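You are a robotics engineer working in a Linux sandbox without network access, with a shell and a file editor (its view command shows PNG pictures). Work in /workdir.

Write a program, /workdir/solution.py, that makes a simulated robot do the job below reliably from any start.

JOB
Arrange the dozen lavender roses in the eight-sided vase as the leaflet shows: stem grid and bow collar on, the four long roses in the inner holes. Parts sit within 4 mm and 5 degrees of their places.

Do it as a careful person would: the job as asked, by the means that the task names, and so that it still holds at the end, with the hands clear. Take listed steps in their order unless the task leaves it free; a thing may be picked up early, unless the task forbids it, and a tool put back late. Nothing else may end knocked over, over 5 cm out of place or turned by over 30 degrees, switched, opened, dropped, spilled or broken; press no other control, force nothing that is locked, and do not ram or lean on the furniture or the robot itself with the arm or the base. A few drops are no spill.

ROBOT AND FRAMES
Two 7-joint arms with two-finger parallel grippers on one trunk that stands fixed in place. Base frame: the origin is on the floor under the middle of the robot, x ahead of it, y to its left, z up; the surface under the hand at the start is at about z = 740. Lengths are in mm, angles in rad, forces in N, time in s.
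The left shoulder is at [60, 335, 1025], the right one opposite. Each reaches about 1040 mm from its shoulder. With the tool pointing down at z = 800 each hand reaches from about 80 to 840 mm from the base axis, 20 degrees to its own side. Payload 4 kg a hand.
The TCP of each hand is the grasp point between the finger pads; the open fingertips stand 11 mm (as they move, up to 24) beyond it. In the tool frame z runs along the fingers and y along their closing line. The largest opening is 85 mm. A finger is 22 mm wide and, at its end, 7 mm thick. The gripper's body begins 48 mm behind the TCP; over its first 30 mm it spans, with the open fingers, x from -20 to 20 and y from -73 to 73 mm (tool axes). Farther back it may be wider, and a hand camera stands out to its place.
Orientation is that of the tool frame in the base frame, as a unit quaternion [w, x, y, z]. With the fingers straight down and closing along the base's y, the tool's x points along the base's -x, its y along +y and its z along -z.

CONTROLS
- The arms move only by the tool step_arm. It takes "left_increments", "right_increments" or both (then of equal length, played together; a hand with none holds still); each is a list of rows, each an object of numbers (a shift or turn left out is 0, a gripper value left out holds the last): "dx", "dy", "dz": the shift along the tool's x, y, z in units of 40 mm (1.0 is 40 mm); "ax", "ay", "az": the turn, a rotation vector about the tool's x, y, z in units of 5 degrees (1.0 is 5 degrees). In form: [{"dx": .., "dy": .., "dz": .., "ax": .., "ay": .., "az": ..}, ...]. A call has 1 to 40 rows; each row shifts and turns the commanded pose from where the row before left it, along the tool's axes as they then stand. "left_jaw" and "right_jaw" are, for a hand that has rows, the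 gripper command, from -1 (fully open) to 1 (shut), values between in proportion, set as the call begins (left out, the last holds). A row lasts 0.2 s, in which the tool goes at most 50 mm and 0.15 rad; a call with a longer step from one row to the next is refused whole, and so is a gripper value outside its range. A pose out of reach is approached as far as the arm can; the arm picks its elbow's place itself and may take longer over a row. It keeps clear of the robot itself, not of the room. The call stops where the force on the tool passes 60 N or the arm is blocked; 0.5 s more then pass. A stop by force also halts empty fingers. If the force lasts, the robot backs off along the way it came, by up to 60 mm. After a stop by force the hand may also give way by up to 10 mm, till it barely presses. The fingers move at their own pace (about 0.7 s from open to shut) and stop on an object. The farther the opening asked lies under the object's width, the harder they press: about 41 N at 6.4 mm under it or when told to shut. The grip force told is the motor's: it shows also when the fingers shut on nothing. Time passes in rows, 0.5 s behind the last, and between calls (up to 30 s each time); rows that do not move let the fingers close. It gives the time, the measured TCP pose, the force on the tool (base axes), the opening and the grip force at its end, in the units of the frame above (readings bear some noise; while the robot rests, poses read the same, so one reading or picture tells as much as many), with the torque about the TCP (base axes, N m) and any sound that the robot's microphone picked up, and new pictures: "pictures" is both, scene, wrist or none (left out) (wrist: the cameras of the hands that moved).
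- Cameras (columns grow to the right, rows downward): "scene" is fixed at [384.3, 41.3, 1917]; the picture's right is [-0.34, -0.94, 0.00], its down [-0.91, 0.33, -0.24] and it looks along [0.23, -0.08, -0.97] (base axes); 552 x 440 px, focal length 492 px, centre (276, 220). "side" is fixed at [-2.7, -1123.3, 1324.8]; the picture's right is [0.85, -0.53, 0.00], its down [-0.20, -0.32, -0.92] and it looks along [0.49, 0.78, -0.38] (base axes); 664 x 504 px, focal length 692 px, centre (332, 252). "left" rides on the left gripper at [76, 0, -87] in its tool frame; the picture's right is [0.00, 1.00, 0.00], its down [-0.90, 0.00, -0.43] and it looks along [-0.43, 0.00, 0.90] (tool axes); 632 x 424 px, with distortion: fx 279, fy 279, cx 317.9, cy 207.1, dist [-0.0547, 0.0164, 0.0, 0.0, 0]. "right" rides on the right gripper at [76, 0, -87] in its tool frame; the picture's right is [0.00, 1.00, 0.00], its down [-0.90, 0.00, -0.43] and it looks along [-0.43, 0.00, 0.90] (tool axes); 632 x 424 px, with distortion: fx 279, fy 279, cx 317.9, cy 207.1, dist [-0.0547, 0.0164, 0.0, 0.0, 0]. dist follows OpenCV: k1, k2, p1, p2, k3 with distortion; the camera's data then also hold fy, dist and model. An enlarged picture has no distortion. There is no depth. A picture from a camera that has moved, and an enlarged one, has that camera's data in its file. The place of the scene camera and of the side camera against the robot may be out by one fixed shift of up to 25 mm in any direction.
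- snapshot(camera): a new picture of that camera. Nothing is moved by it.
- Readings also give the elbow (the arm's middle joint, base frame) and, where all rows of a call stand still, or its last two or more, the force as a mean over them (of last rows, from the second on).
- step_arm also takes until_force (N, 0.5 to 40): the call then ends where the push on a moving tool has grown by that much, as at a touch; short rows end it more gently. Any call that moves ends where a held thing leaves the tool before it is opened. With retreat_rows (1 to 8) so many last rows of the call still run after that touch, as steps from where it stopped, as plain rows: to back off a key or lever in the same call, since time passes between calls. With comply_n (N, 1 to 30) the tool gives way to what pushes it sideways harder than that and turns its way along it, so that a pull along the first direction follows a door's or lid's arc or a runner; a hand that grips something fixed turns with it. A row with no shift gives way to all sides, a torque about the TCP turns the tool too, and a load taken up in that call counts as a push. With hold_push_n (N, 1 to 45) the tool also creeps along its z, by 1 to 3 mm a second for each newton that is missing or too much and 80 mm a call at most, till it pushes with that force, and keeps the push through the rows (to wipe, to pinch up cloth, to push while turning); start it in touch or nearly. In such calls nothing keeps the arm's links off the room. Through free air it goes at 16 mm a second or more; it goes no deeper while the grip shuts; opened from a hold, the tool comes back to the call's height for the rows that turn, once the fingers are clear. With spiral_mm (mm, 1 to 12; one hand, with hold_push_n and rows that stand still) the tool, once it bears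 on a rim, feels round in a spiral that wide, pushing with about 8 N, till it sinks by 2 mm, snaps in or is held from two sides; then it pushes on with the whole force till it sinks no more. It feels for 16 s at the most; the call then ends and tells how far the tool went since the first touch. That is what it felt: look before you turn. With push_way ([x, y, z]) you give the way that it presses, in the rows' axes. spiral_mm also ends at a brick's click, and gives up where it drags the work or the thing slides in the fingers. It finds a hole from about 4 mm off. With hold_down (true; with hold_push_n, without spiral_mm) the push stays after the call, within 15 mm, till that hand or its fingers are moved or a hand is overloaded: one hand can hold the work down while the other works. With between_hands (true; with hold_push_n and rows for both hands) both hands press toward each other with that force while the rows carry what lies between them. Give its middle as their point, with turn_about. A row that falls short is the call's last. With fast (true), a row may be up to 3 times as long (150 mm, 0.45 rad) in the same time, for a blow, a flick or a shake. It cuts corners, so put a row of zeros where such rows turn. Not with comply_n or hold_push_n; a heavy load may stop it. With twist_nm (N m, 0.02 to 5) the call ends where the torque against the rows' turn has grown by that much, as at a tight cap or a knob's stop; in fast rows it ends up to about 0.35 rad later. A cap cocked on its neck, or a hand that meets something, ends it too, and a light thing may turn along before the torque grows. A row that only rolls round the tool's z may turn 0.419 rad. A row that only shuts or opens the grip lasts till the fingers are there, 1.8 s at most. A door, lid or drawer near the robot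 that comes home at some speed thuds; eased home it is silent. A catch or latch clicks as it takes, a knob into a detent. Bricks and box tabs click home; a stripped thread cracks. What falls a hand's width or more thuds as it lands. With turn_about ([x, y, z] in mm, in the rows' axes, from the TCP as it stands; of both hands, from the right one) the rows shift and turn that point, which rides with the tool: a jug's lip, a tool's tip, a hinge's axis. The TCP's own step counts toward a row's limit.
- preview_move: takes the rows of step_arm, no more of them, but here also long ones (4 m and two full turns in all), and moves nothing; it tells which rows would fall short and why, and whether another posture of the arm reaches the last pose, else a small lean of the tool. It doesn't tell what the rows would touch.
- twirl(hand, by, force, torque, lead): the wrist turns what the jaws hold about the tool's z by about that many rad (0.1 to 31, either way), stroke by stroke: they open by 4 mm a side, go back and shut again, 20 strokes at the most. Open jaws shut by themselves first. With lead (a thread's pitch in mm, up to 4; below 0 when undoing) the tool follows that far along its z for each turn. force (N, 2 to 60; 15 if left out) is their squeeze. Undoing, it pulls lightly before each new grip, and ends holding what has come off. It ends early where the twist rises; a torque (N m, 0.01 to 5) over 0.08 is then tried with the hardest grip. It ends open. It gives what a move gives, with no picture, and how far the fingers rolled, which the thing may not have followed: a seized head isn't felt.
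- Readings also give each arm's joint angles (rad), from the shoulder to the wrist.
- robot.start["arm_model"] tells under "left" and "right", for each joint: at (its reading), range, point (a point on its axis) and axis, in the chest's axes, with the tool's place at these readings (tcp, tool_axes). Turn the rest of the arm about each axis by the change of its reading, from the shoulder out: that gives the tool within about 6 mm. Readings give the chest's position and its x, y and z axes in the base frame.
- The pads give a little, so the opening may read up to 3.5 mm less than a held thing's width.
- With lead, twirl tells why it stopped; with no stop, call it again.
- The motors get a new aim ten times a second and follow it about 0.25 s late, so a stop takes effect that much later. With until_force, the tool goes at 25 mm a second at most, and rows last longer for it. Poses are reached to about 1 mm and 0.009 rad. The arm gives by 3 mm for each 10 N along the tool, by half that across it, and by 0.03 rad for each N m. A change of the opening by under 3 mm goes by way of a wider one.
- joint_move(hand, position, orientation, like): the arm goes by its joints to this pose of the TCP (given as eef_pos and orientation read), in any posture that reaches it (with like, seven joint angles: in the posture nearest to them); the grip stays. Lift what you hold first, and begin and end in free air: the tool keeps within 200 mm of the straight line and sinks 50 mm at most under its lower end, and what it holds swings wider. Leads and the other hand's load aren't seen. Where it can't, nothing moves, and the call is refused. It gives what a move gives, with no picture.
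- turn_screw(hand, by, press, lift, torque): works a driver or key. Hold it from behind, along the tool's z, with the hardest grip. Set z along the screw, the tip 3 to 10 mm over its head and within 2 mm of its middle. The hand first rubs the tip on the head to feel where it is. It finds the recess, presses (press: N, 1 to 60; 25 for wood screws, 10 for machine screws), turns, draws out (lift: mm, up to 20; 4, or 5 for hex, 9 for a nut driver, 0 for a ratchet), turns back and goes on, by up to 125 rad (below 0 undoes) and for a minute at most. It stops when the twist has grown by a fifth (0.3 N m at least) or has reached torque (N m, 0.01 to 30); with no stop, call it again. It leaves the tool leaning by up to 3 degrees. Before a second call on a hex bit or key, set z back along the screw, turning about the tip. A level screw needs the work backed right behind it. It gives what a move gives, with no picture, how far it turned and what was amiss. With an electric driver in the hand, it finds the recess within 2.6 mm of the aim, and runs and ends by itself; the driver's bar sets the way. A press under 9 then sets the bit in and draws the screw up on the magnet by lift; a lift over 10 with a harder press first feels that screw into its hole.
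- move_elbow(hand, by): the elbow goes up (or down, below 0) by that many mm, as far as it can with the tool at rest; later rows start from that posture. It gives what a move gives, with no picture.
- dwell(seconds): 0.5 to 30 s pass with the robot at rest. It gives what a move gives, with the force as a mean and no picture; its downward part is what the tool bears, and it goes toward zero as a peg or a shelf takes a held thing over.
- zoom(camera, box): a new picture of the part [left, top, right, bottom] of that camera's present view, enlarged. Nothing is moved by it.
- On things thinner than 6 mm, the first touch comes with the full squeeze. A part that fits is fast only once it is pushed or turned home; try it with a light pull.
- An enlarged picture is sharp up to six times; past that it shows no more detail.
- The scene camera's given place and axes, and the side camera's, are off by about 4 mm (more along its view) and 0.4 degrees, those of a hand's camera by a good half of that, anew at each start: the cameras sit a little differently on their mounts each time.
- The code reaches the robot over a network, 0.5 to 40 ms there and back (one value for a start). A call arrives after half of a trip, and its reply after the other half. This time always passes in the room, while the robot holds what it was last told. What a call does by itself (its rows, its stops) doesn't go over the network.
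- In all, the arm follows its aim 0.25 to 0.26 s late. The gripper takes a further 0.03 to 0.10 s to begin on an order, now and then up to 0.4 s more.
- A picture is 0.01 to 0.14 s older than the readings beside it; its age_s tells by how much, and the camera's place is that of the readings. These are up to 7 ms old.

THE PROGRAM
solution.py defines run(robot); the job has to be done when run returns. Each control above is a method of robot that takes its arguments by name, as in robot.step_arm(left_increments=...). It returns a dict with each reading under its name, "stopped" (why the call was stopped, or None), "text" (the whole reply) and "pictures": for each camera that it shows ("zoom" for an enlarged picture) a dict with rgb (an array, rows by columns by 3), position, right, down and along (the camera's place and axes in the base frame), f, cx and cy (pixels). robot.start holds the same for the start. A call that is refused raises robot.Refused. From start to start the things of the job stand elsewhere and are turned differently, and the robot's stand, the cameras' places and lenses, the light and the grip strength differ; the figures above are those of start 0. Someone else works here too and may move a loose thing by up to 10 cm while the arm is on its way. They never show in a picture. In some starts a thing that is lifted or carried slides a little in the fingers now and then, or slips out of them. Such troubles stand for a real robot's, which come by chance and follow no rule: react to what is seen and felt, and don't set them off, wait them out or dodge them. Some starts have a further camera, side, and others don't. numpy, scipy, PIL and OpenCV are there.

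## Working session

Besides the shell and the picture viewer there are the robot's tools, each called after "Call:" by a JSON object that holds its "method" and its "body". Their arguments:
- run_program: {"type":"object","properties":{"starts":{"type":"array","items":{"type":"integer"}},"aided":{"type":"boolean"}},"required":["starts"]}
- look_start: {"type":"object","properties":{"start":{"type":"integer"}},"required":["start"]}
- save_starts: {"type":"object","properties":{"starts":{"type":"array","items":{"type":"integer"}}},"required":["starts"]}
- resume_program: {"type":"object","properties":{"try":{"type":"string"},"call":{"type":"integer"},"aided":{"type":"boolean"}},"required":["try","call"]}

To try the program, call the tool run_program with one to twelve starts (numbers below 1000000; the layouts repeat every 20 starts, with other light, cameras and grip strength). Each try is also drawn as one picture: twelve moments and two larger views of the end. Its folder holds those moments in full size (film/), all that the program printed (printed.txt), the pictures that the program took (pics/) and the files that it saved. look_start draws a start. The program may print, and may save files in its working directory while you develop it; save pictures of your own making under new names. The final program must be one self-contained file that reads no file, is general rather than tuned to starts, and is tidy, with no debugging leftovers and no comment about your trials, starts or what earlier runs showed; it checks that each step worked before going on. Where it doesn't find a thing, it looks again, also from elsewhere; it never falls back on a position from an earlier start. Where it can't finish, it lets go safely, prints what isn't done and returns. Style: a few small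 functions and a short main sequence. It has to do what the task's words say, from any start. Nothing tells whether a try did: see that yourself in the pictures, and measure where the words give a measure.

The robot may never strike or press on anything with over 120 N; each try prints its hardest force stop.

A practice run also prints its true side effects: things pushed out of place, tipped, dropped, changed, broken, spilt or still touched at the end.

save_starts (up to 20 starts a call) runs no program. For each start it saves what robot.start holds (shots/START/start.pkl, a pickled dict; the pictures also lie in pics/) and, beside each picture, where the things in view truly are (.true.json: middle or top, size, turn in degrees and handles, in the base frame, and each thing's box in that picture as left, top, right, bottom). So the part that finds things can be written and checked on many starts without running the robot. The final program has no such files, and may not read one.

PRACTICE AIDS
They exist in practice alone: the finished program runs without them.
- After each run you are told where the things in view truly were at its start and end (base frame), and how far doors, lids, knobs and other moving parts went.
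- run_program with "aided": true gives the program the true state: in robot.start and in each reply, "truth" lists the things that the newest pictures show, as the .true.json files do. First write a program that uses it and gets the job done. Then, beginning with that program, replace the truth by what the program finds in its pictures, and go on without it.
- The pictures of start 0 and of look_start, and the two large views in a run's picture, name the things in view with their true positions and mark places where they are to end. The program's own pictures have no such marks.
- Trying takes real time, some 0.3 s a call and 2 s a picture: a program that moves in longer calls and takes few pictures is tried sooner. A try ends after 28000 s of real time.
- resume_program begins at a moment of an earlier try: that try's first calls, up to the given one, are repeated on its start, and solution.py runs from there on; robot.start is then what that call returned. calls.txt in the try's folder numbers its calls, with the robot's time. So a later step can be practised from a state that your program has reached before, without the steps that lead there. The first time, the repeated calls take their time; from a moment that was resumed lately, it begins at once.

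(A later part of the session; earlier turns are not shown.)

```bash
cd /workdir && cat src/c_*.py src/d_*.py
```

```text
# ---------------------------------------------------------------- pictures

def greenness(logs):
    """Above 0 for stems and leaves, below 0 for lavender things; blind to shade."""
    return logs @ np.float32([-0.6, 1, -0.4])


class View:
    """A picture with its camera. bias and mount correct the camera's given pose, tint its colour cast."""

    def __init__(self, picture, bias=np.zeros(3), mount=np.eye(4), tint=None):
        self.logs = np.log(cv2.GaussianBlur(np.float32(picture["rgb"]), (0, 0), 0.8) + 12)
        self.tint = np.median(self.logs, axis=(0, 1)) if tint is None else tint
        self.logs -= self.tint + np.median(self.logs - self.tint)
        self.given = frame(picture["position"], np.array(picture["right"]), picture["along"])
        self.pose = shift(bias) @ self.given @ mount
        self.focal = np.array([picture["f"], picture.get("fy", picture["f"])])
        self.centre = np.array([picture["cx"], picture["cy"]]) - 0.5
        self.bend = picture.get("dist", (0, 0))

    def pixels(self, points):
        seen = carry(inverse(self.pose), points)
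        flat = seen[..., :2] / np.maximum(seen[..., 2:], 1)
        spread = np.minimum((flat ** 2).sum(-1, keepdims=True), 4)
        return flat * (1 + self.bend[0] * spread + self.bend[1] * spread ** 2) * self.focal + self.centre

    def sample(self, pixels):
        """Log colours at rows of pixels; nan outside the picture."""
        return cv2.remap(self.logs, np.float32(np.clip(pixels, -9, 9999)), None, cv2.INTER_LINEAR,
                         borderValue=(np.nan,) * 3)

    def flatten(self, plane, xs, ys):
        """The picture laid onto the xy plane of a pose, indexed by x and y."""
        mesh = np.dstack(np.meshgrid(xs, ys, [0], indexing="ij"))
        return self.sample(self.pixels(carry(plane, mesh)))

    def at_height(self, point, height):
        """Where the line of sight through the point has that height."""
        sight = point - place(self.pose)
        return point + sight * (height - point[2]) / sight[2]

    def edges(self, outline, reach):
        """For each (point, point next along) the nearest strong edge, its normal, and whether there is one."""
        pixels, ahead = np.moveaxis(self.pixels(outline), 1, 0)
        normals = unit((ahead - pixels)[:, ::-1] * [1, -1])[:, None]
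        offsets = np.linspace(-reach, reach, 81)
        probes = pixels[:, None] + offsets[:, None] * normals
        contrast = np.nan_to_num(norm(self.sample(probes + normals) - self.sample(probes - normals)))
        best = (contrast * (1 - 0.5 * (offsets / reach) ** 2)).argmax(1)
        each = np.arange(len(best))
        return probes[each, best], normals[:, 0], (contrast[each, best] > 0.08) & (np.abs(offsets[best]) < reach)


# ---------------------------------------------------------------- vase, grid and collar

def circle(radius, count, middle=(0, 0, 0)):
    angles = np.linspace(0, 2 * np.pi, count, endpoint=False)[:, None] + [0, 0.01]
    return radius * np.dstack([np.cos(angles), np.sin(angles), 0 * angles]) + middle


def octagon(radius):
    corners = circle(radius, 8)[:, 0]
    shares = np.linspace(0.06, 0.94, 14)[:, None, None] + [[0], [0.01]]
    return np.concatenate([a + shares * (b - a) for a, b in zip(corners, np.roll(corners, -1, 0))])


@dataclass
class Part:
    """A part's frame lies in the middle of its top face, with x toward a corner; the bow is at -y."""
    name: str
    outline: np.ndarray
    height: float               # over the table
    period: int                 # the outline repeats after this turn


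# Each hole: the length of its rose, and its mouth in the grid's frame with z along the bore.
HOLES = ([(LONG, turn(Z, 45 + 90 * k) @ shift(24.2 * X) @ turn(Y, 3.4)) for k in range(4)]
         + [(SHORT, turn(Z, 22.5 + 45 * k) @ shift(49.6 * X) @ turn(Y, 7.9)) for k in range(8)])
VASE = Part("vase", np.r_[octagon(73.7), octagon(68.7)], 200, 45)
MOUTHS = Part("grid on the vase", np.concatenate([circle(6.7, 14, place(mouth)) for _, mouth in HOLES]), 206, 90)
GRID = Part("stem grid", np.r_[octagon(75), MOUTHS.outline], 42, 90)
KNOT = circle(5.5, 24, (0, -88.1, -13.6))
COLLAR = Part("bow collar", np.r_[circle(65.2, 90), circle(79.5, 90, (0, 0, -1.2)), KNOT], 30.4, 1)
SHIFTED, LEVEL, ANYHOW = (0, 1, 2), (0, 1, 2, 5), (0, 1, 2, 3, 4, 5)


def edge_field(along_x, along_y):
    """Edge directions as doubled angles, so that light-to-dark equals dark-to-light."""
    return np.stack([along_x ** 2 - along_y ** 2, 2 * along_x * along_y], -1)


def match_part(view, part, near, span):
    """The best match of the part lying level within span of a point, at that point's height: (score, pose)."""
    cell, half = 2.0, 43
    steps = np.arange(-span // cell - half, span // cell + half + 1) * cell
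    flat = view.flatten(shift(near), steps, steps)
    field = np.nan_to_num(edge_field(*np.gradient(flat, axis=(0, 1))).sum(2))
    field = cv2.GaussianBlur(field / (norm(field)[..., None] + 0.01), (0, 0), 0.8)
    found = []
    for yaw in range(0, part.period, 3):
        points, ahead = np.moveaxis(carry(turn(Z, yaw), part.outline)[..., :2], 1, 0)
        template = np.zeros((2 * half + 1, 2 * half + 1, 2), np.float32)
        np.add.at(template, tuple(np.rint(points / cell + half).astype(int).T), -edge_field(*unit(ahead - points).T))
        _, score, _, (j, i) = cv2.minMaxLoc(cv2.matchTemplate(field, template, cv2.TM_CCORR))
        found.append((score / len(points), shift(near + [steps[i + half], steps[j + half], 0]) @ turn(Z, yaw)))
    return max(found, key=lambda entry: entry[0])


def fit_part(views, part, pose, free, reaches=(10, 7, 5, 4, 4)):
    """Draw the part's outline onto the edges seen. Gives its pose and the share that fits in the worst view.

    free tells which of the three shifts and three turns may change.
    """
    def posed(values):
        six = np.zeros(6)
        six[list(free)] = values
        return pose @ nudge(six * np.repeat([1, 0.01], 3))

    def misses(values):
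        points = carry(posed(values), part.outline[:, 0])
        return [np.where(seen, ((view.pixels(points) - found) * normals).sum(1), 9)
                for view, (found, normals, seen) in zip(views, edges)]

    values = np.zeros(len(free))
    for reach in reaches:
        edges = [view.edges(carry(posed(values), part.outline), reach) for view in views]
        values = least_squares(lambda v: np.concatenate(misses(v) + [v / 10]), values,
                               loss="cauchy", f_scale=reach / 6).x
    return posed(values), min(np.mean(np.abs(miss) < 1) for miss in misses(values))


def fit_mount(views, grids):
    """How a camera must sit for the grid poses seen in its views to be one: (mount, grid, worst miss in mm)."""
    holes = np.array([place(mouth) for _, mouth in HOLES])
    seen = [carry(inverse(view.pose) @ grid, holes) for view, grid in zip(views, grids)]

    def posed(values):
        return nudge(values[:6] * [2, 2, 4, 0.004, 0.004, 0.004]), shift(values[6:9]) @ turn(Z, values[9])

    def misses(values):
        mount, grid = posed(values)
        return np.cross([carry(inverse(view.given @ mount) @ grid, holes) for view in views], unit(np.array(seen)))

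    start = np.r_[np.zeros(6), place(grids[0]), bearing(grids[0][:3, 0])]
    values = least_squares(lambda v: np.r_[misses(v).ravel(), 0.4 * v[:6]], start).x
    return *posed(values), norm(misses(values)).max()


def turn_to_bow(view, ring):
    """The collar's pose: the ring's, turned so that the bow is at -y."""
    poses = [ring @ turn(Z, yaw) for yaw in np.arange(0, 360, 0.5)]
    along = np.arange(-48, 49)
    colours = np.array([view.flatten(pose @ shift(-11 * Z), along, [-88, -89, -90]).mean(1) for pose in poses])
    lavender, light, out = greenness(colours) < -0.1, np.nan_to_num(colours.mean(2)), np.abs(along)
    loops = lavender[:, out < 35].mean(1) - 0.3 * lavender[:, out > 42].mean(1)
    knot = light[:, out < 4].mean(1) - light[:, (out > 6) & (out < 12)].mean(1)
    return poses[(loops * (1 + np.tanh(knot))).argmax()]


def see_part(view, part, rough, free=LEVEL):
    """The exact pose of a part that is roughly at this one, and the share of its outline that fits."""
    matches = [match_part(view, part, place(rough) + rise * Z, 60)[1] for rise in (0, -7, 7)]
    poses = [rough] + [nearest_turn(pose, part.period, X, bearing(rough[:, 0])) for pose in matches]
    return max((fit_part([view], part, turn_to_bow(view, pose) if part is COLLAR else pose, free) for pose in poses),
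               key=lambda fit: fit[1])


# ---------------------------------------------------------------- roses

BLOOM_RADIUS = 25.0
LEAFY = 165.0                   # the length that leaves and bloom take up
BLOOM_INSET = 13.0              # the bloom's widest place lies this far short of the rose's length


@dataclass
class Rose:
    """A rose's frame lies at its cut end, with x toward the bloom."""
    length: float
    pose: np.ndarray

    def gap(self, point):
        """How far a point is from the lying rose, seen from above."""
        along, aside, _ = carry(inverse(self.pose), point)
        return min(np.hypot(along - np.clip(along, start, self.length), aside) - radius
                   for start, radius in ((0, STEM_RADIUS), (self.length - LEAFY + 20, 20)))


def rose_balls(length, start=0):
    """Balls that cover a rose in its own frame, from x = start on."""
    stem = [[x, 0, 0, 8] for x in np.arange(start, length - 150, 30)]
    leaves_and_bloom = [[length - back, 0, 0, min(26, LEAFY - back)] for back in range(25, 150, 30)]
    return np.array(stem + leaves_and_bloom)


def find_roses(view, middle):
    """The roses that lie on the table: each is a bloom with leaves and a thin green line leading away."""
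    cell, steps = 2.0, np.arange(-800, 800, 2.0)
    level = np.array([middle[0], middle[1], TABLE + 13])
    flat = view.flatten(shift(level), steps, steps)
    flat -= np.nanmedian(flat[250:550, 200:600], axis=(0, 1))
    green = np.nan_to_num(greenness(flat))
    ridge = cv2.morphologyEx(green, cv2.MORPH_TOPHAT, cv2.getStructuringElement(cv2.MORPH_ELLIPSE, (9, 9)))
    bare = (np.ptp(flat, axis=2) < 0.2) & (np.abs(green) < 0.06) & (flat.mean(2) > -0.7)
    evidence = np.float32(np.clip(np.minimum(ridge, green) / 0.15, 0, 1.3) - bare)
    inside = cv2.distanceTransform(np.uint8(green < -0.12), cv2.DIST_L2, 5) * cell
    inside = cv2.GaussianBlur(inside, (0, 0), 2)
    blooms = np.argwhere((inside > 12) & (inside == cv2.dilate(inside, np.ones((21, 21)))))

    headings = np.repeat(circle(1, 900)[:, 0, :2], 7, 0)
    asides = headings[:, ::-1] * [1, -1] * np.tile(np.arange(-9, 10, 3), 900)[:, None]
    along = np.arange(50, LONG - 25, 4)
    leafy, stem, further = along < 160, (along > 180) & (along < SHORT - 25), along > SHORT + 2
    roses = []
    for bloom in blooms:
        lines = np.float32(bloom + (asides[:, None] + along[:, None] * headings[:, None]) / cell)[..., ::-1]
        votes, greens = (cv2.remap(layer, lines, None, cv2.INTER_LINEAR) for layer in (evidence, green))
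        scores = votes[:, stem].mean(1) * ((greens[:, leafy] > 0.1).mean(1) > 0.7)
        goes_on = (votes[:, further] > 0.3).mean(1)
        best = (scores * (1 + 0.3 * goes_on)).argmax()
        ends_short = goes_on[best] < 0.2 and votes[best, further][:7].mean() < -0.3
        if scores[best] > 0.45 and (ends_short or goes_on[best] > 0.5):
            length = SHORT if ends_short else LONG
            top = level + np.r_[steps[bloom] + asides[best], 0]
            end = view.at_height(top + (length - BLOOM_INSET) * np.r_[headings[best], 0], TABLE + STEM_RADIUS)
            top = view.at_height(top, TABLE + BLOOM_RADIUS)
            roses.append(Rose(length, frame(top, top - end, Z) @ shift((BLOOM_INSET - length) * X)))
    return roses


def trace_stem(view, plane, grip, swing):
    """Find a stem that lies about the x axis of a plane, with its cut end near the origin.

    It passes within 15 mm of the axis at x = grip and may be turned by swing degrees.
    Gives the plane moved onto the stem, or None.
    """
    xs, ys = np.arange(-120.0, grip - 10, 2), np.arange(-240, 240.1, 0.5)
    strip = cv2.GaussianBlur(view.flatten(plane, xs, ys), (1, 3), 0)
    green = greenness(strip)
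    looks = np.dstack([strip.mean(2), 3 * green])
    facing = abs(unit(carry(inverse(plane), place(view.pose))[1:])[1])
    beside = int(round((STEM_RADIUS + 2.5) / facing / 0.5))
    contrast = np.minimum(*[norm(looks - np.roll(looks, way * beside, 1)) for way in (1, -1)])
    evidence = np.tanh(contrast / 0.4) * np.clip(green / 0.12, 0, 1)

    offsets, angles = np.array(list(product(np.arange(-15, 15.1), np.radians(np.arange(-swing, swing, 0.2))))).T
    lines = offsets[:, None] + np.tan(angles)[:, None] * (xs - grip)
    votes = evidence[np.arange(len(xs)), np.clip(np.rint((lines - ys[0]) / 0.5).astype(int), 0, len(ys) - 1)]
    best = np.nansum(votes[:, xs > 0], 1).argmax()
    typical = np.nanpercentile(np.r_[votes[best, xs > 30], 0], 60)
    if typical < 0.4:
        return None
    end = xs[np.nancumsum(votes[best] - 0.4 * typical).argmin()]
    line = lines[best]
    for _ in range(3):
        rows, columns = np.nonzero((np.abs(ys - line[:, None]) < 4) & (xs[:, None] > end) & (evidence > 0.1))
        slope, offset = np.polyfit(xs[rows], ys[columns], 1, w=evidence[rows, columns])
        line = offset + slope * xs
    return plane @ shift([end, offset + slope * end, 0]) @ turn(np.arctan(slope) * Z)


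def stem_shows(view, pose, start):
    """Whether a stem runs along the x axis of the pose, from x = start on."""
    facing = frame(place(pose), pose[:3, 0], place(view.pose) - place(pose))
    colours = view.flatten(facing, start + np.arange(45), [-1.5, 0, 1.5])
    return ((greenness(colours) > 0.1) & (colours.mean(2) < -0.1)).mean(0).max() > 0.7


def bloom_offset(views, middle):
    """How far a standing bloom is from that middle, as a level vector; it takes views from two sides."""
    steps = np.arange(-60, 60.1, 0.5)
    radii = np.hypot(*np.meshgrid(steps, steps))
    disc = np.float32(np.clip(BLOOM_RADIUS - radii, -3, 3) * (radii < BLOOM_RADIUS + 7))
    ways, asides = [], []
    for view in views:
        sight = middle - place(view.pose)
        facing = frame(middle, np.cross(sight, Z), sight)
        lavender = np.float32(greenness(view.flatten(facing, steps, steps)) < -0.12)
        ways.append(facing[:3, 0])
        asides.append(steps[(cv2.filter2D(lavender, -1, disc) * (radii < 25)).max(1).argmax()])
    return np.linalg.pinv(ways) @ asides
```

```bash
cd /workdir && cat src/e_job.py
```

```text
# ---------------------------------------------------------------- the work cell

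# Upright cylinders (x, y, radius, bottom, top) to keep out of. The room's are given from the vase.
TRUNK = [[60, 330, 55, 0, 980], [60, -330, 55, 0, 980], [-20, 0, 45, 0, 2500]]
ROOM = np.array([[9520, 0, 9000, 0, 2500]]                                            # wall and sill
                + [[470, y, 110, 0, 1030] for y in range(-140, 200, 80)]              # leaflet
                + [[x, 660, 110, 0, 1030] for x in range(-230, 130, 80)], float)      # neighbouring leaflet
VASE_BODY = np.array([[0, 0, 62, 0, 120], [0, 0, 72, 120, 180], [0, 0, 84, 180, 235]])
DEPTH = 187.0                   # from a hole's mouth to the floor of the vase


class Cell:
    """The robot, and what is known of the arrangement so far."""

    def __init__(self, robot):
        self.robot, self.state = robot, robot.start
        self.arms = {1: Arm(self, "left"), -1: Arm(self, "right")}
        between_hands = np.mean([place(arm.pose) for arm in self.arms.values()], 0)
        between_hands[2] = TABLE + VASE.height
        self.crown = VASE       # what shows at the top of the vase; top is its pose
        self.top = max((match_part(arm.lens, VASE, between_hands, 350) for arm in self.arms.values()),
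                       key=lambda entry: entry[0])[1]
        self.centred = None     # the grid's pose if it had no play in the vase
        self.middle = np.r_[place(self.top)[:2], TABLE]
        self.planted = set()
        self.setbacks = 0       # in the present step

    def lead_arm(self, side=None):
        """The arm that holds something, else that of the side; with no side, they take turns as setbacks mount."""
        arm = self.arms[side or (1 if self.setbacks % 4 < 2 else -1)]
        return arm.other if arm.other.holding() else arm

    def stem_in(self, hole):
        """The pose of a rose that stands in this hole."""
        return self.top @ HOLES[hole][1] @ frame(-DEPTH * Z, Z, X)

    def posts(self):
        vase = VASE_BODY + np.r_[place(self.top)[:2], 0, TABLE, TABLE]
        roses = [carry_balls(self.stem_in(hole), rose_balls(HOLES[hole][0], DEPTH + 20)) for hole in self.planted]
        return np.vstack([vase, TRUNK, ROOM + np.r_[self.middle[:2], 0, 0, 0], *map(posts_around, roses)])


def aim_camera(arm, target, heading, tilt, distance, roll=90):
    """Point the hand's camera at the target, about along that heading and that far tilted from straight down."""
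    swings = [swing for swing in range(-180, 180, 20) if abs(swing) * tilt <= 1500]
    arm.travel([(abs(swing) * tilt / 1000 + abs(tip) / 8 + abs(back) / 40,
                 [shift(target) @ turn(Z, heading + swing) @ turn(Y, -tilt - tip) @ DOWN @ turn(Z, roll)
                  @ shift(-(distance + back) * Z) @ inverse(CAMERA)])
                for swing, tip, back in product(swings, (0, 8, -8), (0, 40, -40))])
    if arm.reading("gripper_width") < 80 and not arm.holding():
        arm.jaws(85)


def park(arm):
    """Take the hand out of the other one's way."""
    spot = arm.cell.middle + [-60, arm.side * 440, 370]
    if norm(place(arm.pose) - spot) > 100:
        arm.travel([(abs(yaw) / 90 + ahead / 80, [shift(spot + ahead * X) @ turn(Z, arm.side * (yaw - 90)) @ DOWN])
                    for yaw, ahead in product((0, 45, -45, 90, -90), (0, 80))])


def overviews(arm, spots):
    """Pictures from above these spots of the table, given from its middle."""
    for x, y in spots:
        try:
            aim_camera(arm, arm.cell.middle + [x, y * arm.side, 0], 0, 0, 480)
        except Setback:
            continue
        yield arm.look()


def measure_part(arm, part, rough):
    """Look closely at a part that is about at this pose, and give its exact pose."""
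    aim_camera(arm, place(rough), -50 * arm.side, 50 if arm.cell.planted else 0, 280)
    pose, share = see_part(arm.look(place(rough)), part, rough)
    if share < 0.45:
        raise Setback(f"the {part.name} is not where it should be")
    return pose


def sightings(arm, part):
    """Matches of the part in ever more pictures of the table."""
    def match(view):
        return match_part(view, part, arm.cell.middle + part.height * Z, 450)

    at_once = [match(arm.look()), match(View(arm.cell.robot.snapshot(camera="scene")["pictures"]["scene"]))]
    yield from sorted(at_once, key=lambda entry: -entry[0])
    yield from map(match, overviews(arm, [(0, -50), (250, 0), (50, 250), (50, -300)]))


def seek_part(arm, part, last_seen=()):
    """Search for a part, first where it was last seen, and measure it."""
    park(arm.other)
    for rough in chain(last_seen, (pose for score, pose in sightings(arm, part) if score > 0.25)):
        with suppress(Setback):
            return measure_part(arm, part, rough)
    raise Setback(f"the {part.name} is not to be found")


def calibrate(cell):
    """From views of the grid, find how the hands' cameras sit and make the arms' readings agree."""
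    found = []
    for arm in (cell.arms[-1], cell.arms[1]):
        grid, views = seek_part(arm, GRID), []
        for heading, tilt, distance in ((-20, 35, 190), (20, 20, 180), (85, 15, 380), (135, 25, 230), (85, 60, 260)):
            aim_camera(arm, place(grid), -heading * arm.side, tilt, distance)
            views.append(arm.look(place(grid), 95))
        mount, grid, miss = fit_mount(views, [see_part(view, GRID, grid, ANYHOW)[0] for view in views])
        found.append(place(grid))
        if miss > 2 or norm(found[-1] - found[0]) > 6:
            raise Setback("the views of the grid disagree")
        arm.mount = mount
        arm.bias = np.r_[found[0][:2], TABLE + GRID.height] - found[-1]


def locate_vase(arm):
    cell = arm.cell
    cell.top = nearest_turn(seek_part(arm, cell.crown, [cell.top]), cell.crown.period, X, bearing(cell.top[:, 0]))


def stand_watch(arm):
    """Put the hand's camera where it sees the top of the vase and what the other hand brings there."""
    aim_camera(arm, place(arm.cell.top) + [-42, -156 * arm.side, 106], -38 * arm.side, 66, 330)


def check_vase(arm):
    """From its watch, the hand makes sure of the vase's place. Gives the pose that it sees the top in."""
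    cell = arm.cell
    seen, share = see_part(arm.look(place(cell.top), 70), cell.crown, cell.top)
    if share < 0.3 or not close_to(seen, cell.top, 7, 5):
        locate_vase(arm)
        raise Setback("the vase has been moved")
    return seen


def take(arm, grasp, over, opening, width):
    """Come down on a grasp, shut the jaws on something about that wide and lift it. Gives the pose it gripped in."""
    blocked = arm.glide(grasp, 25, touch=5) and place(arm.pose)[2] > place(grasp)[2] + 4
    if blocked or abs(arm.jaws(0) - width) > 3:
        arm.jaws(opening)
        arm.glide(over)
        raise Setback("the grasp missed")
    arm.source = [over, arm.pose]
    arm.glide(above(grasp, 30), 40)
    arm.glide(over)
    return arm.source[1]


def put_back(arm, offset=0 * Y):
    """Lay the held thing down where it came from, or that far from there."""
    width = arm.reading("gripper_width")
    over, grasp = arm.travel([(0, [shift(offset) @ pose for pose in arm.source])])
    arm.glide(grasp, 25, touch=5)
    arm.release(width + 12)
    arm.glide(over)


def check_hold(arm, name):
    if not arm.holding():
        raise Setback(f"the {name} slipped out")


# ---------------------------------------------------------------- grid and collar

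# Each grasp: its cost and its pose in the part's frame. On the rim, the camera had best be over the bow.
KNOB_GRASPS = [(0, shift((FINGERTIP + 3) * Z) @ turn(Z, yaw) @ DOWN) for yaw in range(0, 360, 15)]
RIM_GRASPS = [(abs(abs(angle) - 60) / 30 + ((angle > 0) == flip) + abs(tilt) / 8,
               turn(Z, angle) @ shift([0, 73, -12]) @ turn(Y, tilt) @ shift(FINGERTIP * Z) @ turn(Z, 180 * flip) @ DOWN)
              for angle, flip, tilt in product(np.arange(-127.5, 130, 15), (False, True), (0, 20, -20))]
RING = np.c_[circle(60, 12, (0, 0, -18))[:, 0], [32] * 12]      # balls that cover either part


def pick_part(arm, part, pose, seat, grasps, width):
    """Lift the part by a grasp that also serves at its seat."""
    choices = [(cost + later, [above(pose @ grasp, 120), pose @ grasp]) for cost, grasp in grasps
               for later, _ in arm.postures_for([above(seat @ grasp, 110)], arm.cell.posts())[:1]]
    over, grasp = arm.travel(choices)
    arm.jaws(width + 12)
    arm.glide(above(grasp, 45))
    seen, share = fit_part([arm.look()], part, pose, SHIFTED, (6, 4, 3))
    if share < 0.25 or not close_to(seen, pose, 4, 1):
        arm.glide(over)
        raise Setback(f"the {part.name} has been moved")
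    arm.hold(inverse(take(arm, grasp, over, width + 12, width)) @ pose, RING)


def measure_held_part(arm, part):
    """Let both hands' cameras tell how the part sits in the fingers."""
    check_hold(arm, part.name)
    expected, views = arm.held, [arm.look(), arm.other.look(place(arm.pose @ arm.held))]
    slides = [shift(arm.random.normal([0, 0, 12], [3, 0, 3])) @ turn(Y, pivot) @ shift(-12 * Z)
              for pivot in range(-42, 43)]
    pose, share = max((fit_part(views[:1], part, arm.pose @ slide @ expected, ANYHOW, (20, 12, 7, 5, 4))
                       for slide in slides), key=lambda fit: fit[1])
    if share < 0.35:
        put_back(arm)
        raise Setback(f"the {part.name} sat badly in the fingers")
    pose = nearest_turn(pose, part.period, X, bearing((arm.pose @ expected)[:, 0]))
    arm.hold(inverse(arm.pose) @ fit_part(views, part, pose, ANYHOW)[0], RING)
    if not close_to(arm.held, expected, 30, 7):
        raise Setback(f"the {part.name} has turned in the fingers")


def set_down(arm, part, seat, stop, opening):
    """Lower the held part onto its seat and let go, at a touch or that high over it."""
    aim_camera(arm.other, place(seat), 80 * arm.side, 58, 390)
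    check_hold(arm, part.name)
    arm.travel([(0, [above(seat, height) @ inverse(arm.held) for height in (100, 50)])])
    check_vase(arm.other)
    measure_held_part(arm, part)
    with suppress(Setback):         # what slips out here drops onto the seat
        arm.glide(above(seat, 60) @ inverse(arm.held))
        arm.feed([above(seat, height) for height in (45, 30, 18, stop)], 6)
    arm.release(opening)
    arm.glide(above(arm.aim, 80))


def fit_grid(cell):
    def seat_for(grid):
        return nearest_turn(above(cell.top, MOUTHS.height - VASE.height), 45, X, bearing(grid[:, 0]))

    arm = cell.lead_arm()
    if not arm.holding():
        locate_vase(arm)
        grid = seek_part(arm, GRID)
        pick_part(arm, GRID, grid, seat_for(grid), KNOB_GRASPS, 17)
    seat = seat_for(arm.source[1] @ arm.held)
    set_down(arm, GRID, seat, -4, 45)
    grid = seek_part(arm, replace(GRID, height=MOUTHS.height), [seat])
    if abs(place(grid)[2] - TABLE - MOUTHS.height) > 3:
        pick_part(arm, GRID, grid, seat, KNOB_GRASPS, 17)
        raise Setback("the stem grid sat askew")
    cell.top, cell.crown, cell.centred = grid, MOUTHS, seat


def adjust_collar(arm, collar, seat):
    """Turn the seated collar with the fingertips against an end of the bow, or else centre it by its wall."""
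    angle = np.clip(bearing((inverse(collar) @ seat)[:, 0]), -20, 20)
    if abs(angle) > 2.5:
        stroke = [collar @ turn(Z, by) @ shift([-47 * np.sign(angle), -88, 0]) for by in (-8 * np.sign(angle), angle)]
    else:
        off = 90 + np.clip(wrap(bearing(place(inverse(seat) @ collar)) - 90), -130, 130)      # clear of the bow
        stroke = [seat @ turn(Z, off) @ shift(out * X) for out in (101, 91)]
    start, end = (above(pose, FINGERTIP - 14) for pose in stroke)
    over, start, end = arm.travel([(0, [pose @ turn(Z, yaw) @ DOWN for pose in (above(start, 100), start, end)])
                                   for yaw in (0, 180)])
    arm.jaws(0)
    if not arm.glide(start, 25, touch=5):
        arm.glide(end, 10, touch=5)
        arm.glide(start)
    arm.glide(over)


def fit_collar(cell):
    arm = cell.lead_arm()
    for slack in np.linspace(2, 3.5, 7):
        top = cell.centred if close_to(cell.centred, cell.top, 4, 3) else cell.top
        seat = nearest_turn(above(top, 2.5), 90, -Y, 180)
        if arm.holding():
            set_down(arm, COLLAR, seat, 4, 26)
            locate_vase(arm)
            continue
        collar = seek_part(arm, COLLAR, [seat])
        if not close_to(collar, seat, 7, 180):
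            pick_part(arm, COLLAR, collar, seat, RIM_GRASPS, 14.5)
        elif close_to(above(collar, place(seat)[2] - place(collar)[2]), seat, slack, 3):
            return
        else:
            adjust_collar(arm, collar, seat)
    raise Setback("the bow collar sits askew")


# ---------------------------------------------------------------- planting roses

ASIDE, HOVER = 160.0, 35.0      # a stem's end comes to its hole from this far out, this high over it
LEAST_REACH = DEPTH + 50        # a stem must reach this far out of the fingers


def stem_grasp(rose, along, roll):
    """A grasp from above, that far from the cut end, with the fingertips just clear of the table."""
    point = carry(rose.pose, along * X)
    depth = np.clip(point[2] - TABLE - 2.5 - 0.3 * abs(roll), 4, 13)
    return frame(point, rose.pose[:3, 0], -Z) @ turn(X, roll) @ shift((depth - FINGERTIP) * Z)


def grasp_options(arm, roses, length):
    """The ways to take a rose of this length: (cost, rose, distance from its cut end, roll of the hand)."""
    best = 385 if length == LONG else 305
    for rose in roses:
        if rose.length != length:
            continue
        aside = (carry(rose.pose, best * X) - place(arm.cell.top))[1] * arm.side
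        askew = abs(rose.pose[1, 0])                        # such a one would lie on top of the others
        for along in np.r_[best, length - LEAFY - 18:120:-35]:
            gap = min([other.gap(carry(rose.pose, along * X)) for other in roses if other is not rose] + [24])
            cost = abs(aside) / 100 + 9 * (aside < 0) - 5 * askew + (24 - gap) / 2 + abs(along - best) / 40
            for roll in (0, 12, -12, 24, -24):
                yield cost + abs(roll) / 10 + 9 * (along < LEAST_REACH), rose, along, roll


def seek_rose(arm, length):
    """Search the table for a rose of this length and go over it. Gives the rose and how to take it."""
    cell = arm.cell
    aim_camera(arm, cell.middle + [80, 320 * arm.side, 0], 90 * arm.side, 20, 470)
    for view in chain([arm.look()], overviews(arm, [(0, 280), (250, 280), (80, 480), (-230, 80), (280, 50)])):
        options = list(grasp_options(arm, find_roses(view, cell.middle), length))
        choices = [(cost, [behind(stem_grasp(*how), back) for back in (120, 60, 0)]) for cost, *how in options]
        if choices:
            stand_watch(arm.other)
            chosen = arm.travel(choices)
            return next(option[1:] for option, choice in zip(options, choices) if choice[1] is chosen)
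        park(arm.other)
    raise Setback("a rose is not to be found")


def pick_rose(arm, length):
    """Lift a rose of this length by its stem."""
    rose, along, roll = seek_rose(arm, length)
    over = arm.aim
    arm.jaws(19)
    arm.glide(behind(over, -70))
    stem = trace_stem(arm.look(), rose.pose @ shift((along - 120) * X), 150, 4)
    if stem is None:
        arm.glide(over)
        raise Setback("the rose has been moved")
    rose = Rose(length, stem @ shift(carry(inverse(stem), place(rose.pose))[0] * X))
    grasp = stem_grasp(rose, along, roll)
    arm.glide(behind(grasp, 30))
    held = inverse(take(arm, grasp, over, 19, 6.3)) @ rose.pose
    arm.hold(frame(place(held) * [1, 0, 1], held[:3, 0] * [1, 0, 1], -Z), rose_balls(length))
    if along < LEAST_REACH:
        put_back(arm, 100 * arm.side * Y)
        raise Setback("the rose lay too near the vase")
    seen = see_held_rose(arm)
    if seen is not None and not close_to(seen, arm.held, np.inf, 7):
        put_back(arm)
        raise Setback("the rose has tipped in the fingers")


def see_held_rose(arm):
    """How the rose sits in the fingers, as the other hand's camera sees it, or None."""
    check_hold(arm, "rose")
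    plane = arm.pose @ arm.held @ turn(X, 90)
    stem = trace_stem(arm.other.look(carry(plane, 110 * X), 180), plane, norm(place(arm.held)), 35)
    return None if stem is None else inverse(arm.pose) @ stem @ turn(X, -90)


def measure_rose(arm, length):
    expected, seen = arm.held, see_held_rose(arm)
    if seen is None or abs(norm(place(seen)) - norm(place(expected))) > 30:
        put_back(arm)
        raise Setback("the rose sat badly in the fingers")
    arm.hold(seen, rose_balls(length))
    if not close_to(seen, expected, 60, 7):
        raise Setback("the rose has turned in the fingers")


def feed_stem(arm, bore):
    """Feed the hovering stem down the x axis of a bore. Tells whether it reached the floor; else it hovers again."""
    def shows(start):
        return stem_shows(arm.other.look(carry(bore, 40 * X), 80), bore, start)

    if not shows(HOVER + 10):
        return False
    try:
        touched = arm.feed([bore @ shift(height * X) for height in (20, 6, -20, -DEPTH - 25)], 4.5)
    except Setback:
        touched = False
    if touched and place(inverse(bore) @ arm.pose @ arm.held)[0] < 20 - DEPTH or not arm.holding():
        return True
    arm.glide(bore @ shift(HOVER * X) @ inverse(arm.held), 50)
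    return False


def insert_rose(arm, hole):
    """Bring the held rose over its hole, stand it in the vase and let go."""
    cell, (length, mouth) = arm.cell, HOLES[hole]

    def stem(height, out):
        return frame(carry(cell.top @ mouth, height * Z), (cell.top @ mouth)[:3, 2], out)

    choices = []
    for heading in arm.side * np.arange(55, 140, 7):
        out = carry(turn(Z, heading), X)
        poses = [stem(height, out) @ inverse(arm.held) for height in np.linspace(HOVER, -DEPTH, 5)]
        cost = abs(wrap(heading - bearing((cell.top @ mouth)[:, 0]))) / 40
        choices.append((cost, [shift(ASIDE * out) @ poses[0]] + poses))
    outside, hover = arm.travel(choices)[:2]
    out = unit(place(outside) - place(hover))
    cell.top = check_vase(arm.other)
    measure_rose(arm, length)
    arm.glide(stem(HOVER, out) @ inverse(arm.held))
    if not feed_stem(arm, stem(0, out)):
        arm.glide(shift(ASIDE * out + 15 * Z) @ arm.aim)
        raise Setback("the stem did not go down its hole")
    arm.release(18)
    cell.planted.add(hole)
    arm.glide(shift(ASIDE * out) @ arm.aim)


def plant_rose(cell, hole):
    arm = cell.lead_arm(side_of(cell, hole))
    if arm.holding() or hole in cell.planted:
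        stand_watch(arm.other)
    else:
        pick_rose(arm, HOLES[hole][0])
    if hole not in cell.planted:
        insert_rose(arm, hole)
    if not stem_shows(arm.other.look(place(cell.top) + 30 * Z, 80), cell.stem_in(hole), DEPTH + 20):
        check_vase(arm.other)
        cell.planted.remove(hole)
        raise Setback("the rose does not stand in its hole")


def side_of(cell, hole):
    return 1 if wrap(bearing((cell.top @ HOLES[hole][1])[:3, 0]) + 5) > 0 else -1


def planting_order(cell):
    """Long roses first; on each side first the holes that the hand must reach past their neighbours."""
    def rank(hole):
        length, mouth = HOLES[hole]
        ahead, aside = (cell.top @ mouth)[:2, 0]
        return -length, side_of(cell, hole) * (-1 if length == LONG else 1), abs(aside) - 0.2 * ahead
    return sorted(range(len(HOLES)), key=rank)


def straighten_rose(cell, hole, offset):
    """Take a standing long rose, whose bloom is that far off, under its leaves and set it straight."""
    arm, stem = cell.arms[side_of(cell, hole)], cell.stem_in(hole)
    choices = []
    for heading, pitch in product(arm.side * np.arange(55, 140, 7), (14, 19)):
        level = frame(carry(stem, (LONG - LEAFY - 20) * X), stem[:3, 0], carry(turn(Z, heading), -X))
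        straight = behind(level @ turn(Y, -pitch), 14)
        askew = shift(0.7 * offset) @ straight
        choices.append((abs(wrap(heading - bearing(stem[:, 0]))) / 40, [behind(askew, 120), askew, straight]))
    outside, askew, straight = arm.travel(choices)
    arm.jaws(22)
    with suppress(Setback):
        if not arm.glide(askew, 25, touch=4):
            arm.jaws(0)
            arm.glide(straight, 10, touch=4)
    arm.jaws(22)
    arm.glide(outside)


def dress_roses(cell):
    """The long roses have play in their holes: see from two sides that each stands straight."""
    stand_watch(cell.arms[-1])
    cell.top = check_vase(cell.arms[-1])
    blooms = [carry(cell.stem_in(hole), (LONG - BLOOM_RADIUS) * X) for hole in range(4)]
    views = []
    for arm in cell.arms.values():
        aim_camera(arm, np.mean(blooms, 0), -55 * arm.side, 50, 290, roll=-90)
        views.append(arm.look(np.mean(blooms, 0), 100))
    offsets = [bloom_offset(views, bloom) for bloom in blooms]
    askew = [hole for hole in range(4) if norm(offsets[hole]) > min(6 + cell.setbacks, 10)]
    for hole in askew:
        with suppress(Setback):
            straighten_rose(cell, hole, offsets[hole])
    if askew:
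        raise Setback("a long rose stood askew")


# ---------------------------------------------------------------- the job

def persist(step, cell, *details):
    """Try a step till it works out."""
    name = step.__name__.replace("_", " ")
    for cell.setbacks in range(12):
        try:
            return step(cell, *details)
        except (Setback, cell.robot.Refused) as setback:
            print(f"{name}: {setback}")
    raise Setback(name)


def withdraw(cell):
    """Lay down what is still held, and take the hands clear."""
    for arm in sorted(cell.arms.values(), key=Arm.holding):
        if arm.holding():
            put_back(arm)
        park(arm)


def run(robot):
    cell = Cell(robot)
    try:
        persist(calibrate, cell)
        persist(fit_grid, cell)
        persist(fit_collar, cell)
        for hole in planting_order(cell):
            persist(plant_rose, cell, hole)
        persist(dress_roses, cell)
    except Setback as step:
        print(f"Not done: '{step}' and what follows it; {len(cell.planted)} of {len(HOLES)} roses are in the vase.")
    with suppress(Setback):
        persist(withdraw, cell)
```

```bash
cd /workdir && cat src/z_dev.py track_hook.txt ed.py
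```

```text
# ======================= DEV HOOKS
import time as _time, functools as _ft
np.set_printoptions(precision=1, suppress=True, linewidth=200)
_G = {}
def _fmt(v):
    if isinstance(v, np.ndarray) and v.shape == (4, 4):
        return f"<{place(v)} {np.round(Rotation.from_matrix(v[:3, :3]).as_euler('ZYX', degrees=True), 1)}>"
    if isinstance(v, Rose): return f"Rose{v.length:.0f}{_fmt(v.pose)}"
    if isinstance(v, (Arm, Part)): return v.name
    if isinstance(v, tuple): return '(' + ' '.join(map(_fmt, v)) + ')'
    if isinstance(v, (float, np.floating)): return f"{v:.2f}"
    if isinstance(v, (list, View, Cell, range)) or callable(v): return ''
    return str(v)
def _t(): return f"{_G['cell'].state['time']:.0f}/{_G['spy'].n}" if 'cell' in _G else ''
def _truth():
    new = []
    for t in _G['cell'].state.get('truth') or []:
        k = (t['name'][:5], *t['centre'], t['yaw'], t['tilt'])
        if not any(o[0] == k[0] and max(abs(a - b) for a, b in zip(o[1:4], k[1:4])) < 2.5 for o in _G.setdefault('seen', [])):
            _G['seen'].append(k); new.append(k)
    if new and _G['spy'].n > 3: print('      TRUE', ' '.join('%s(%d,%d,%d y%d t%d)' % k for k in new))
def _wrap(name, args=True):
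    f = globals().get(name)
    if f is None: return
    def g(*a, **k):
        if _G.get('quiet'): return f(*a, **k)
        try:
            _G['quiet'] = name in ('see_part',); r = f(*a, **k); _G['quiet'] = False
        except Setback as e:
            _G['quiet'] = False
            print(_t(), name, 'SETBACK', e); _truth(); raise
        print(_t(), name, ' '.join(_fmt(x) for x in a if args or not isinstance(x, (np.ndarray, Rose, tuple))), '->', _fmt(r), flush=True)
        if 'cell' in _G: _truth()
        return r
    globals()[name] = g
for _n in 'match_part see_part fit_mount fit_part take seek_rose insert_rose stem_shows put_back adjust_collar see_held_rose bloom_offset straighten_rose'.split(): _wrap(_n, False)
_mh = measure_held_part
def measure_held_part(arm, part):
    global fit_part
    fp, S = fit_part, []
    def g(*a): r = fp(*a); S.append(r[1]); return r
    fit_part = g; _G['quiet'] = True
    try: _mh(arm, part)
    finally: fit_part = fp; _G['quiet'] = False; print(_t(), 'held part', _fmt(arm.held), 'shares', _fmt(tuple(sorted(S[:-1])[-3:] + S[-1:])))
_mr = measure_rose
def measure_rose(arm, length):
    try: _mr(arm, length)
    finally: print(_t(), 'held', _fmt(arm.held))
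_init = Cell.__init__
import pickle as _pk, base64 as _b64
def _ci(self, robot):
    if _RESUME:
        d = _pk.loads(_b64.b64decode(_RESUME))
        st = dict(d['start']); st.update(robot.start); st['pictures'] = {h: robot.snapshot(camera=h)['pictures'][h] for h in d['cams']}
        robot.start = st; robot.n += d['n']; _G['skip'] = _G['done'] = d['done']
    _init(self, robot); _G['cell'] = self
    if _RESUME:
        self.top, self.middle, self.planted, self.crown = d['top'], d['middle'], d['planted'], VASE if d['done'] < 2 else MOUTHS
        for k, a in self.arms.items(): a.bias, a.mount, a.aim = d['arms'][k]
    _truth()
_persist = persist
def persist(step, c, *a, **k):
    if _G.get('skip'): _G['skip'] -= 1; return
    if _G.get('done', 0) >= _STOP: raise SystemExit
    st = c.robot.start
    _pk.dump(dict(start={k: st[k] for k in ('arm_model', 'chest axes', 'chest position')}, cams=list(st['pictures']), n=c.robot.n, done=_G.setdefault('done', 0), top=c.top, middle=c.middle, planted=c.planted,
                  arms={k: (a.bias, a.mount, a.aim) for k, a in c.arms.items()}), open(f"state{_G['done']:02d}_{c.robot.n}.pkl", 'wb'))
    print('=====', _t(), 'step', _G['done'], step.__name__, _fmt(a), _fmt(c.top))
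    def g(c, *a):
        try: return step(c, *a)
        except Setback as e: print(_t(), '!!!!! SETBACK', e); raise
    g.__name__ = step.__name__
    r = _persist(g, c, *a, **k); _G['done'] += 1
    return r
Cell.__init__ = _ci
_glide = Arm.glide
def _gl(self, pose, speed=100, touch=None):
    r = _glide(self, pose, speed, touch)
    if touch: print('   ', _t(), 'glide touch', r, place(self.pose), 'left', place(self.pose) - place(pose), 'F', self.reading('wrist_force'), 'w', self.reading('gripper_width'))
    if r and norm(place(self.pose) - place(pose)) > 45:
        print('    JAM', _t()); c = self.cell; self.look(); self.other.look(place(c.top), 70)
        for cam in ('scene', 'side'):
            if cam in c.robot.start['pictures']:
                u = View(c.robot.start['pictures'][cam]).pixels(place(self.pose) + 100 * Z); w = 110
                try: c.robot.zoom(camera=cam, box=np.clip([u - w, u + w], 0, [552, 440]).astype(int).ravel().tolist())
                except c.robot.Refused: pass
    return r
Arm.glide = _gl
class _Spy:
    def __init__(s, r): s.r, s.start, s.Refused, s.n = r, r.start, r.Refused, 0
    def __getattr__(s, n):
        def f(**k):
            try: o = getattr(s.r, n)(**k)
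            except s.Refused as e: print('   REFUSED', n, e); raise
            s.n += 1
            for l in o['text'].split('\n'):
                if l.startswith('heard'): print('   ', o['time'], s.n, n, l)
            for h in ('left', 'right'):
                w, was = o.get(h + '_gripper_width'), _G.get('w' + h, 85)
                if w is not None and abs(w - was) > 1.8:
                    _G['w' + h] = w
                    if h + '_jaw' not in k: print('    WIDTH', o['time'], s.n, n, h, was, '->', w, o[h + '_eef_pos'])
            if o['stopped'] and 'as was asked' not in o['stopped']: print('    STOP', o['time'], s.n, n, o['stopped'])
            return o
        return f
_run = run
def run(robot):
    _G['spy'] = _Spy(robot); t0 = _time.time()
    try: _run(_G['spy'])
    except SystemExit: pass
    except Setback as e: print('GAVE UP', e)
    finally:
        c = _G['cell']
        print('mounts', [(a.name, a.bias, _fmt(a.mount)) for a in c.arms.values()], 'real', round(_time.time() - t0), 'cpu', round(_time.process_time()))
        if 'side' in _G['spy'].start['pictures']: robot.snapshot(camera='side')
        print('END', ' '.join('%s(%d,%d,%d y%d t%d)' % (t['name'][:5], *t['centre'], t['yaw'], t['tilt']) for t in robot.snapshot(camera='scene').get('truth') or []))
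        print('\n' * 2600)

_ga = _Spy.__getattr__
def _devs(o):
    c = _G.get('cell')
    if c is None or c.crown is VASE: return {}
    out = {}
    for t in o.get('truth') or []:
        if 'vase' in t['name']: _G['vase'] = t
        if 'grid' in t['name']: out['g'] = (*t['centre'][:2], t['yaw'])
    v = _G.get('vase')
    for t in o.get('truth') or []:
        if v and t['name'].startswith('long') and 1105 < t['centre'][2] < 1112:
            z = complex(*np.subtract(t['centre'], v['centre'])[:2]) * np.exp(-1j * np.radians(v['yaw'] + .5 + 135))
            if abs(z) < 50:
                k = round(np.degrees(np.angle(z)) / 90); z = z * 1j ** -k - 33.8
                out[k % 4] = (round(float(z.real), 1), round(float(z.imag), 1), t['tilt'])
    return out
def _g2(s, n):
    f = _ga(s, n)
    def g(**k):
        o = f(**k); L = _G.setdefault('devs', {})
        new = {h: d for h, d in _devs(o).items() if L.get(h) != d}
        if new: print('      DEV', s.n, n, [a for a in k if a != 'like'][-1], new, o['left_eef_pos'], o['right_eef_pos']); L.update(new)
        return o
    return g
_Spy.__getattr__ = _g2
def sub(path,a,b):
    s=open(path).read(); assert s.count(a)==1,(a,s.count(a)); open(path,'w').write(s.replace(a,b))
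def between(path,a,b,new):
    s=open(path).read(); i=s.index(a); j=s.index(b,i) if b else len(s); open(path,'w').write(s[:i]+new+s[j:])
H,A,V,R,J,D=['src/%s.py'%n for n in 'a_head b_arm c_vision d_roses e_job z_dev'.split()]
```

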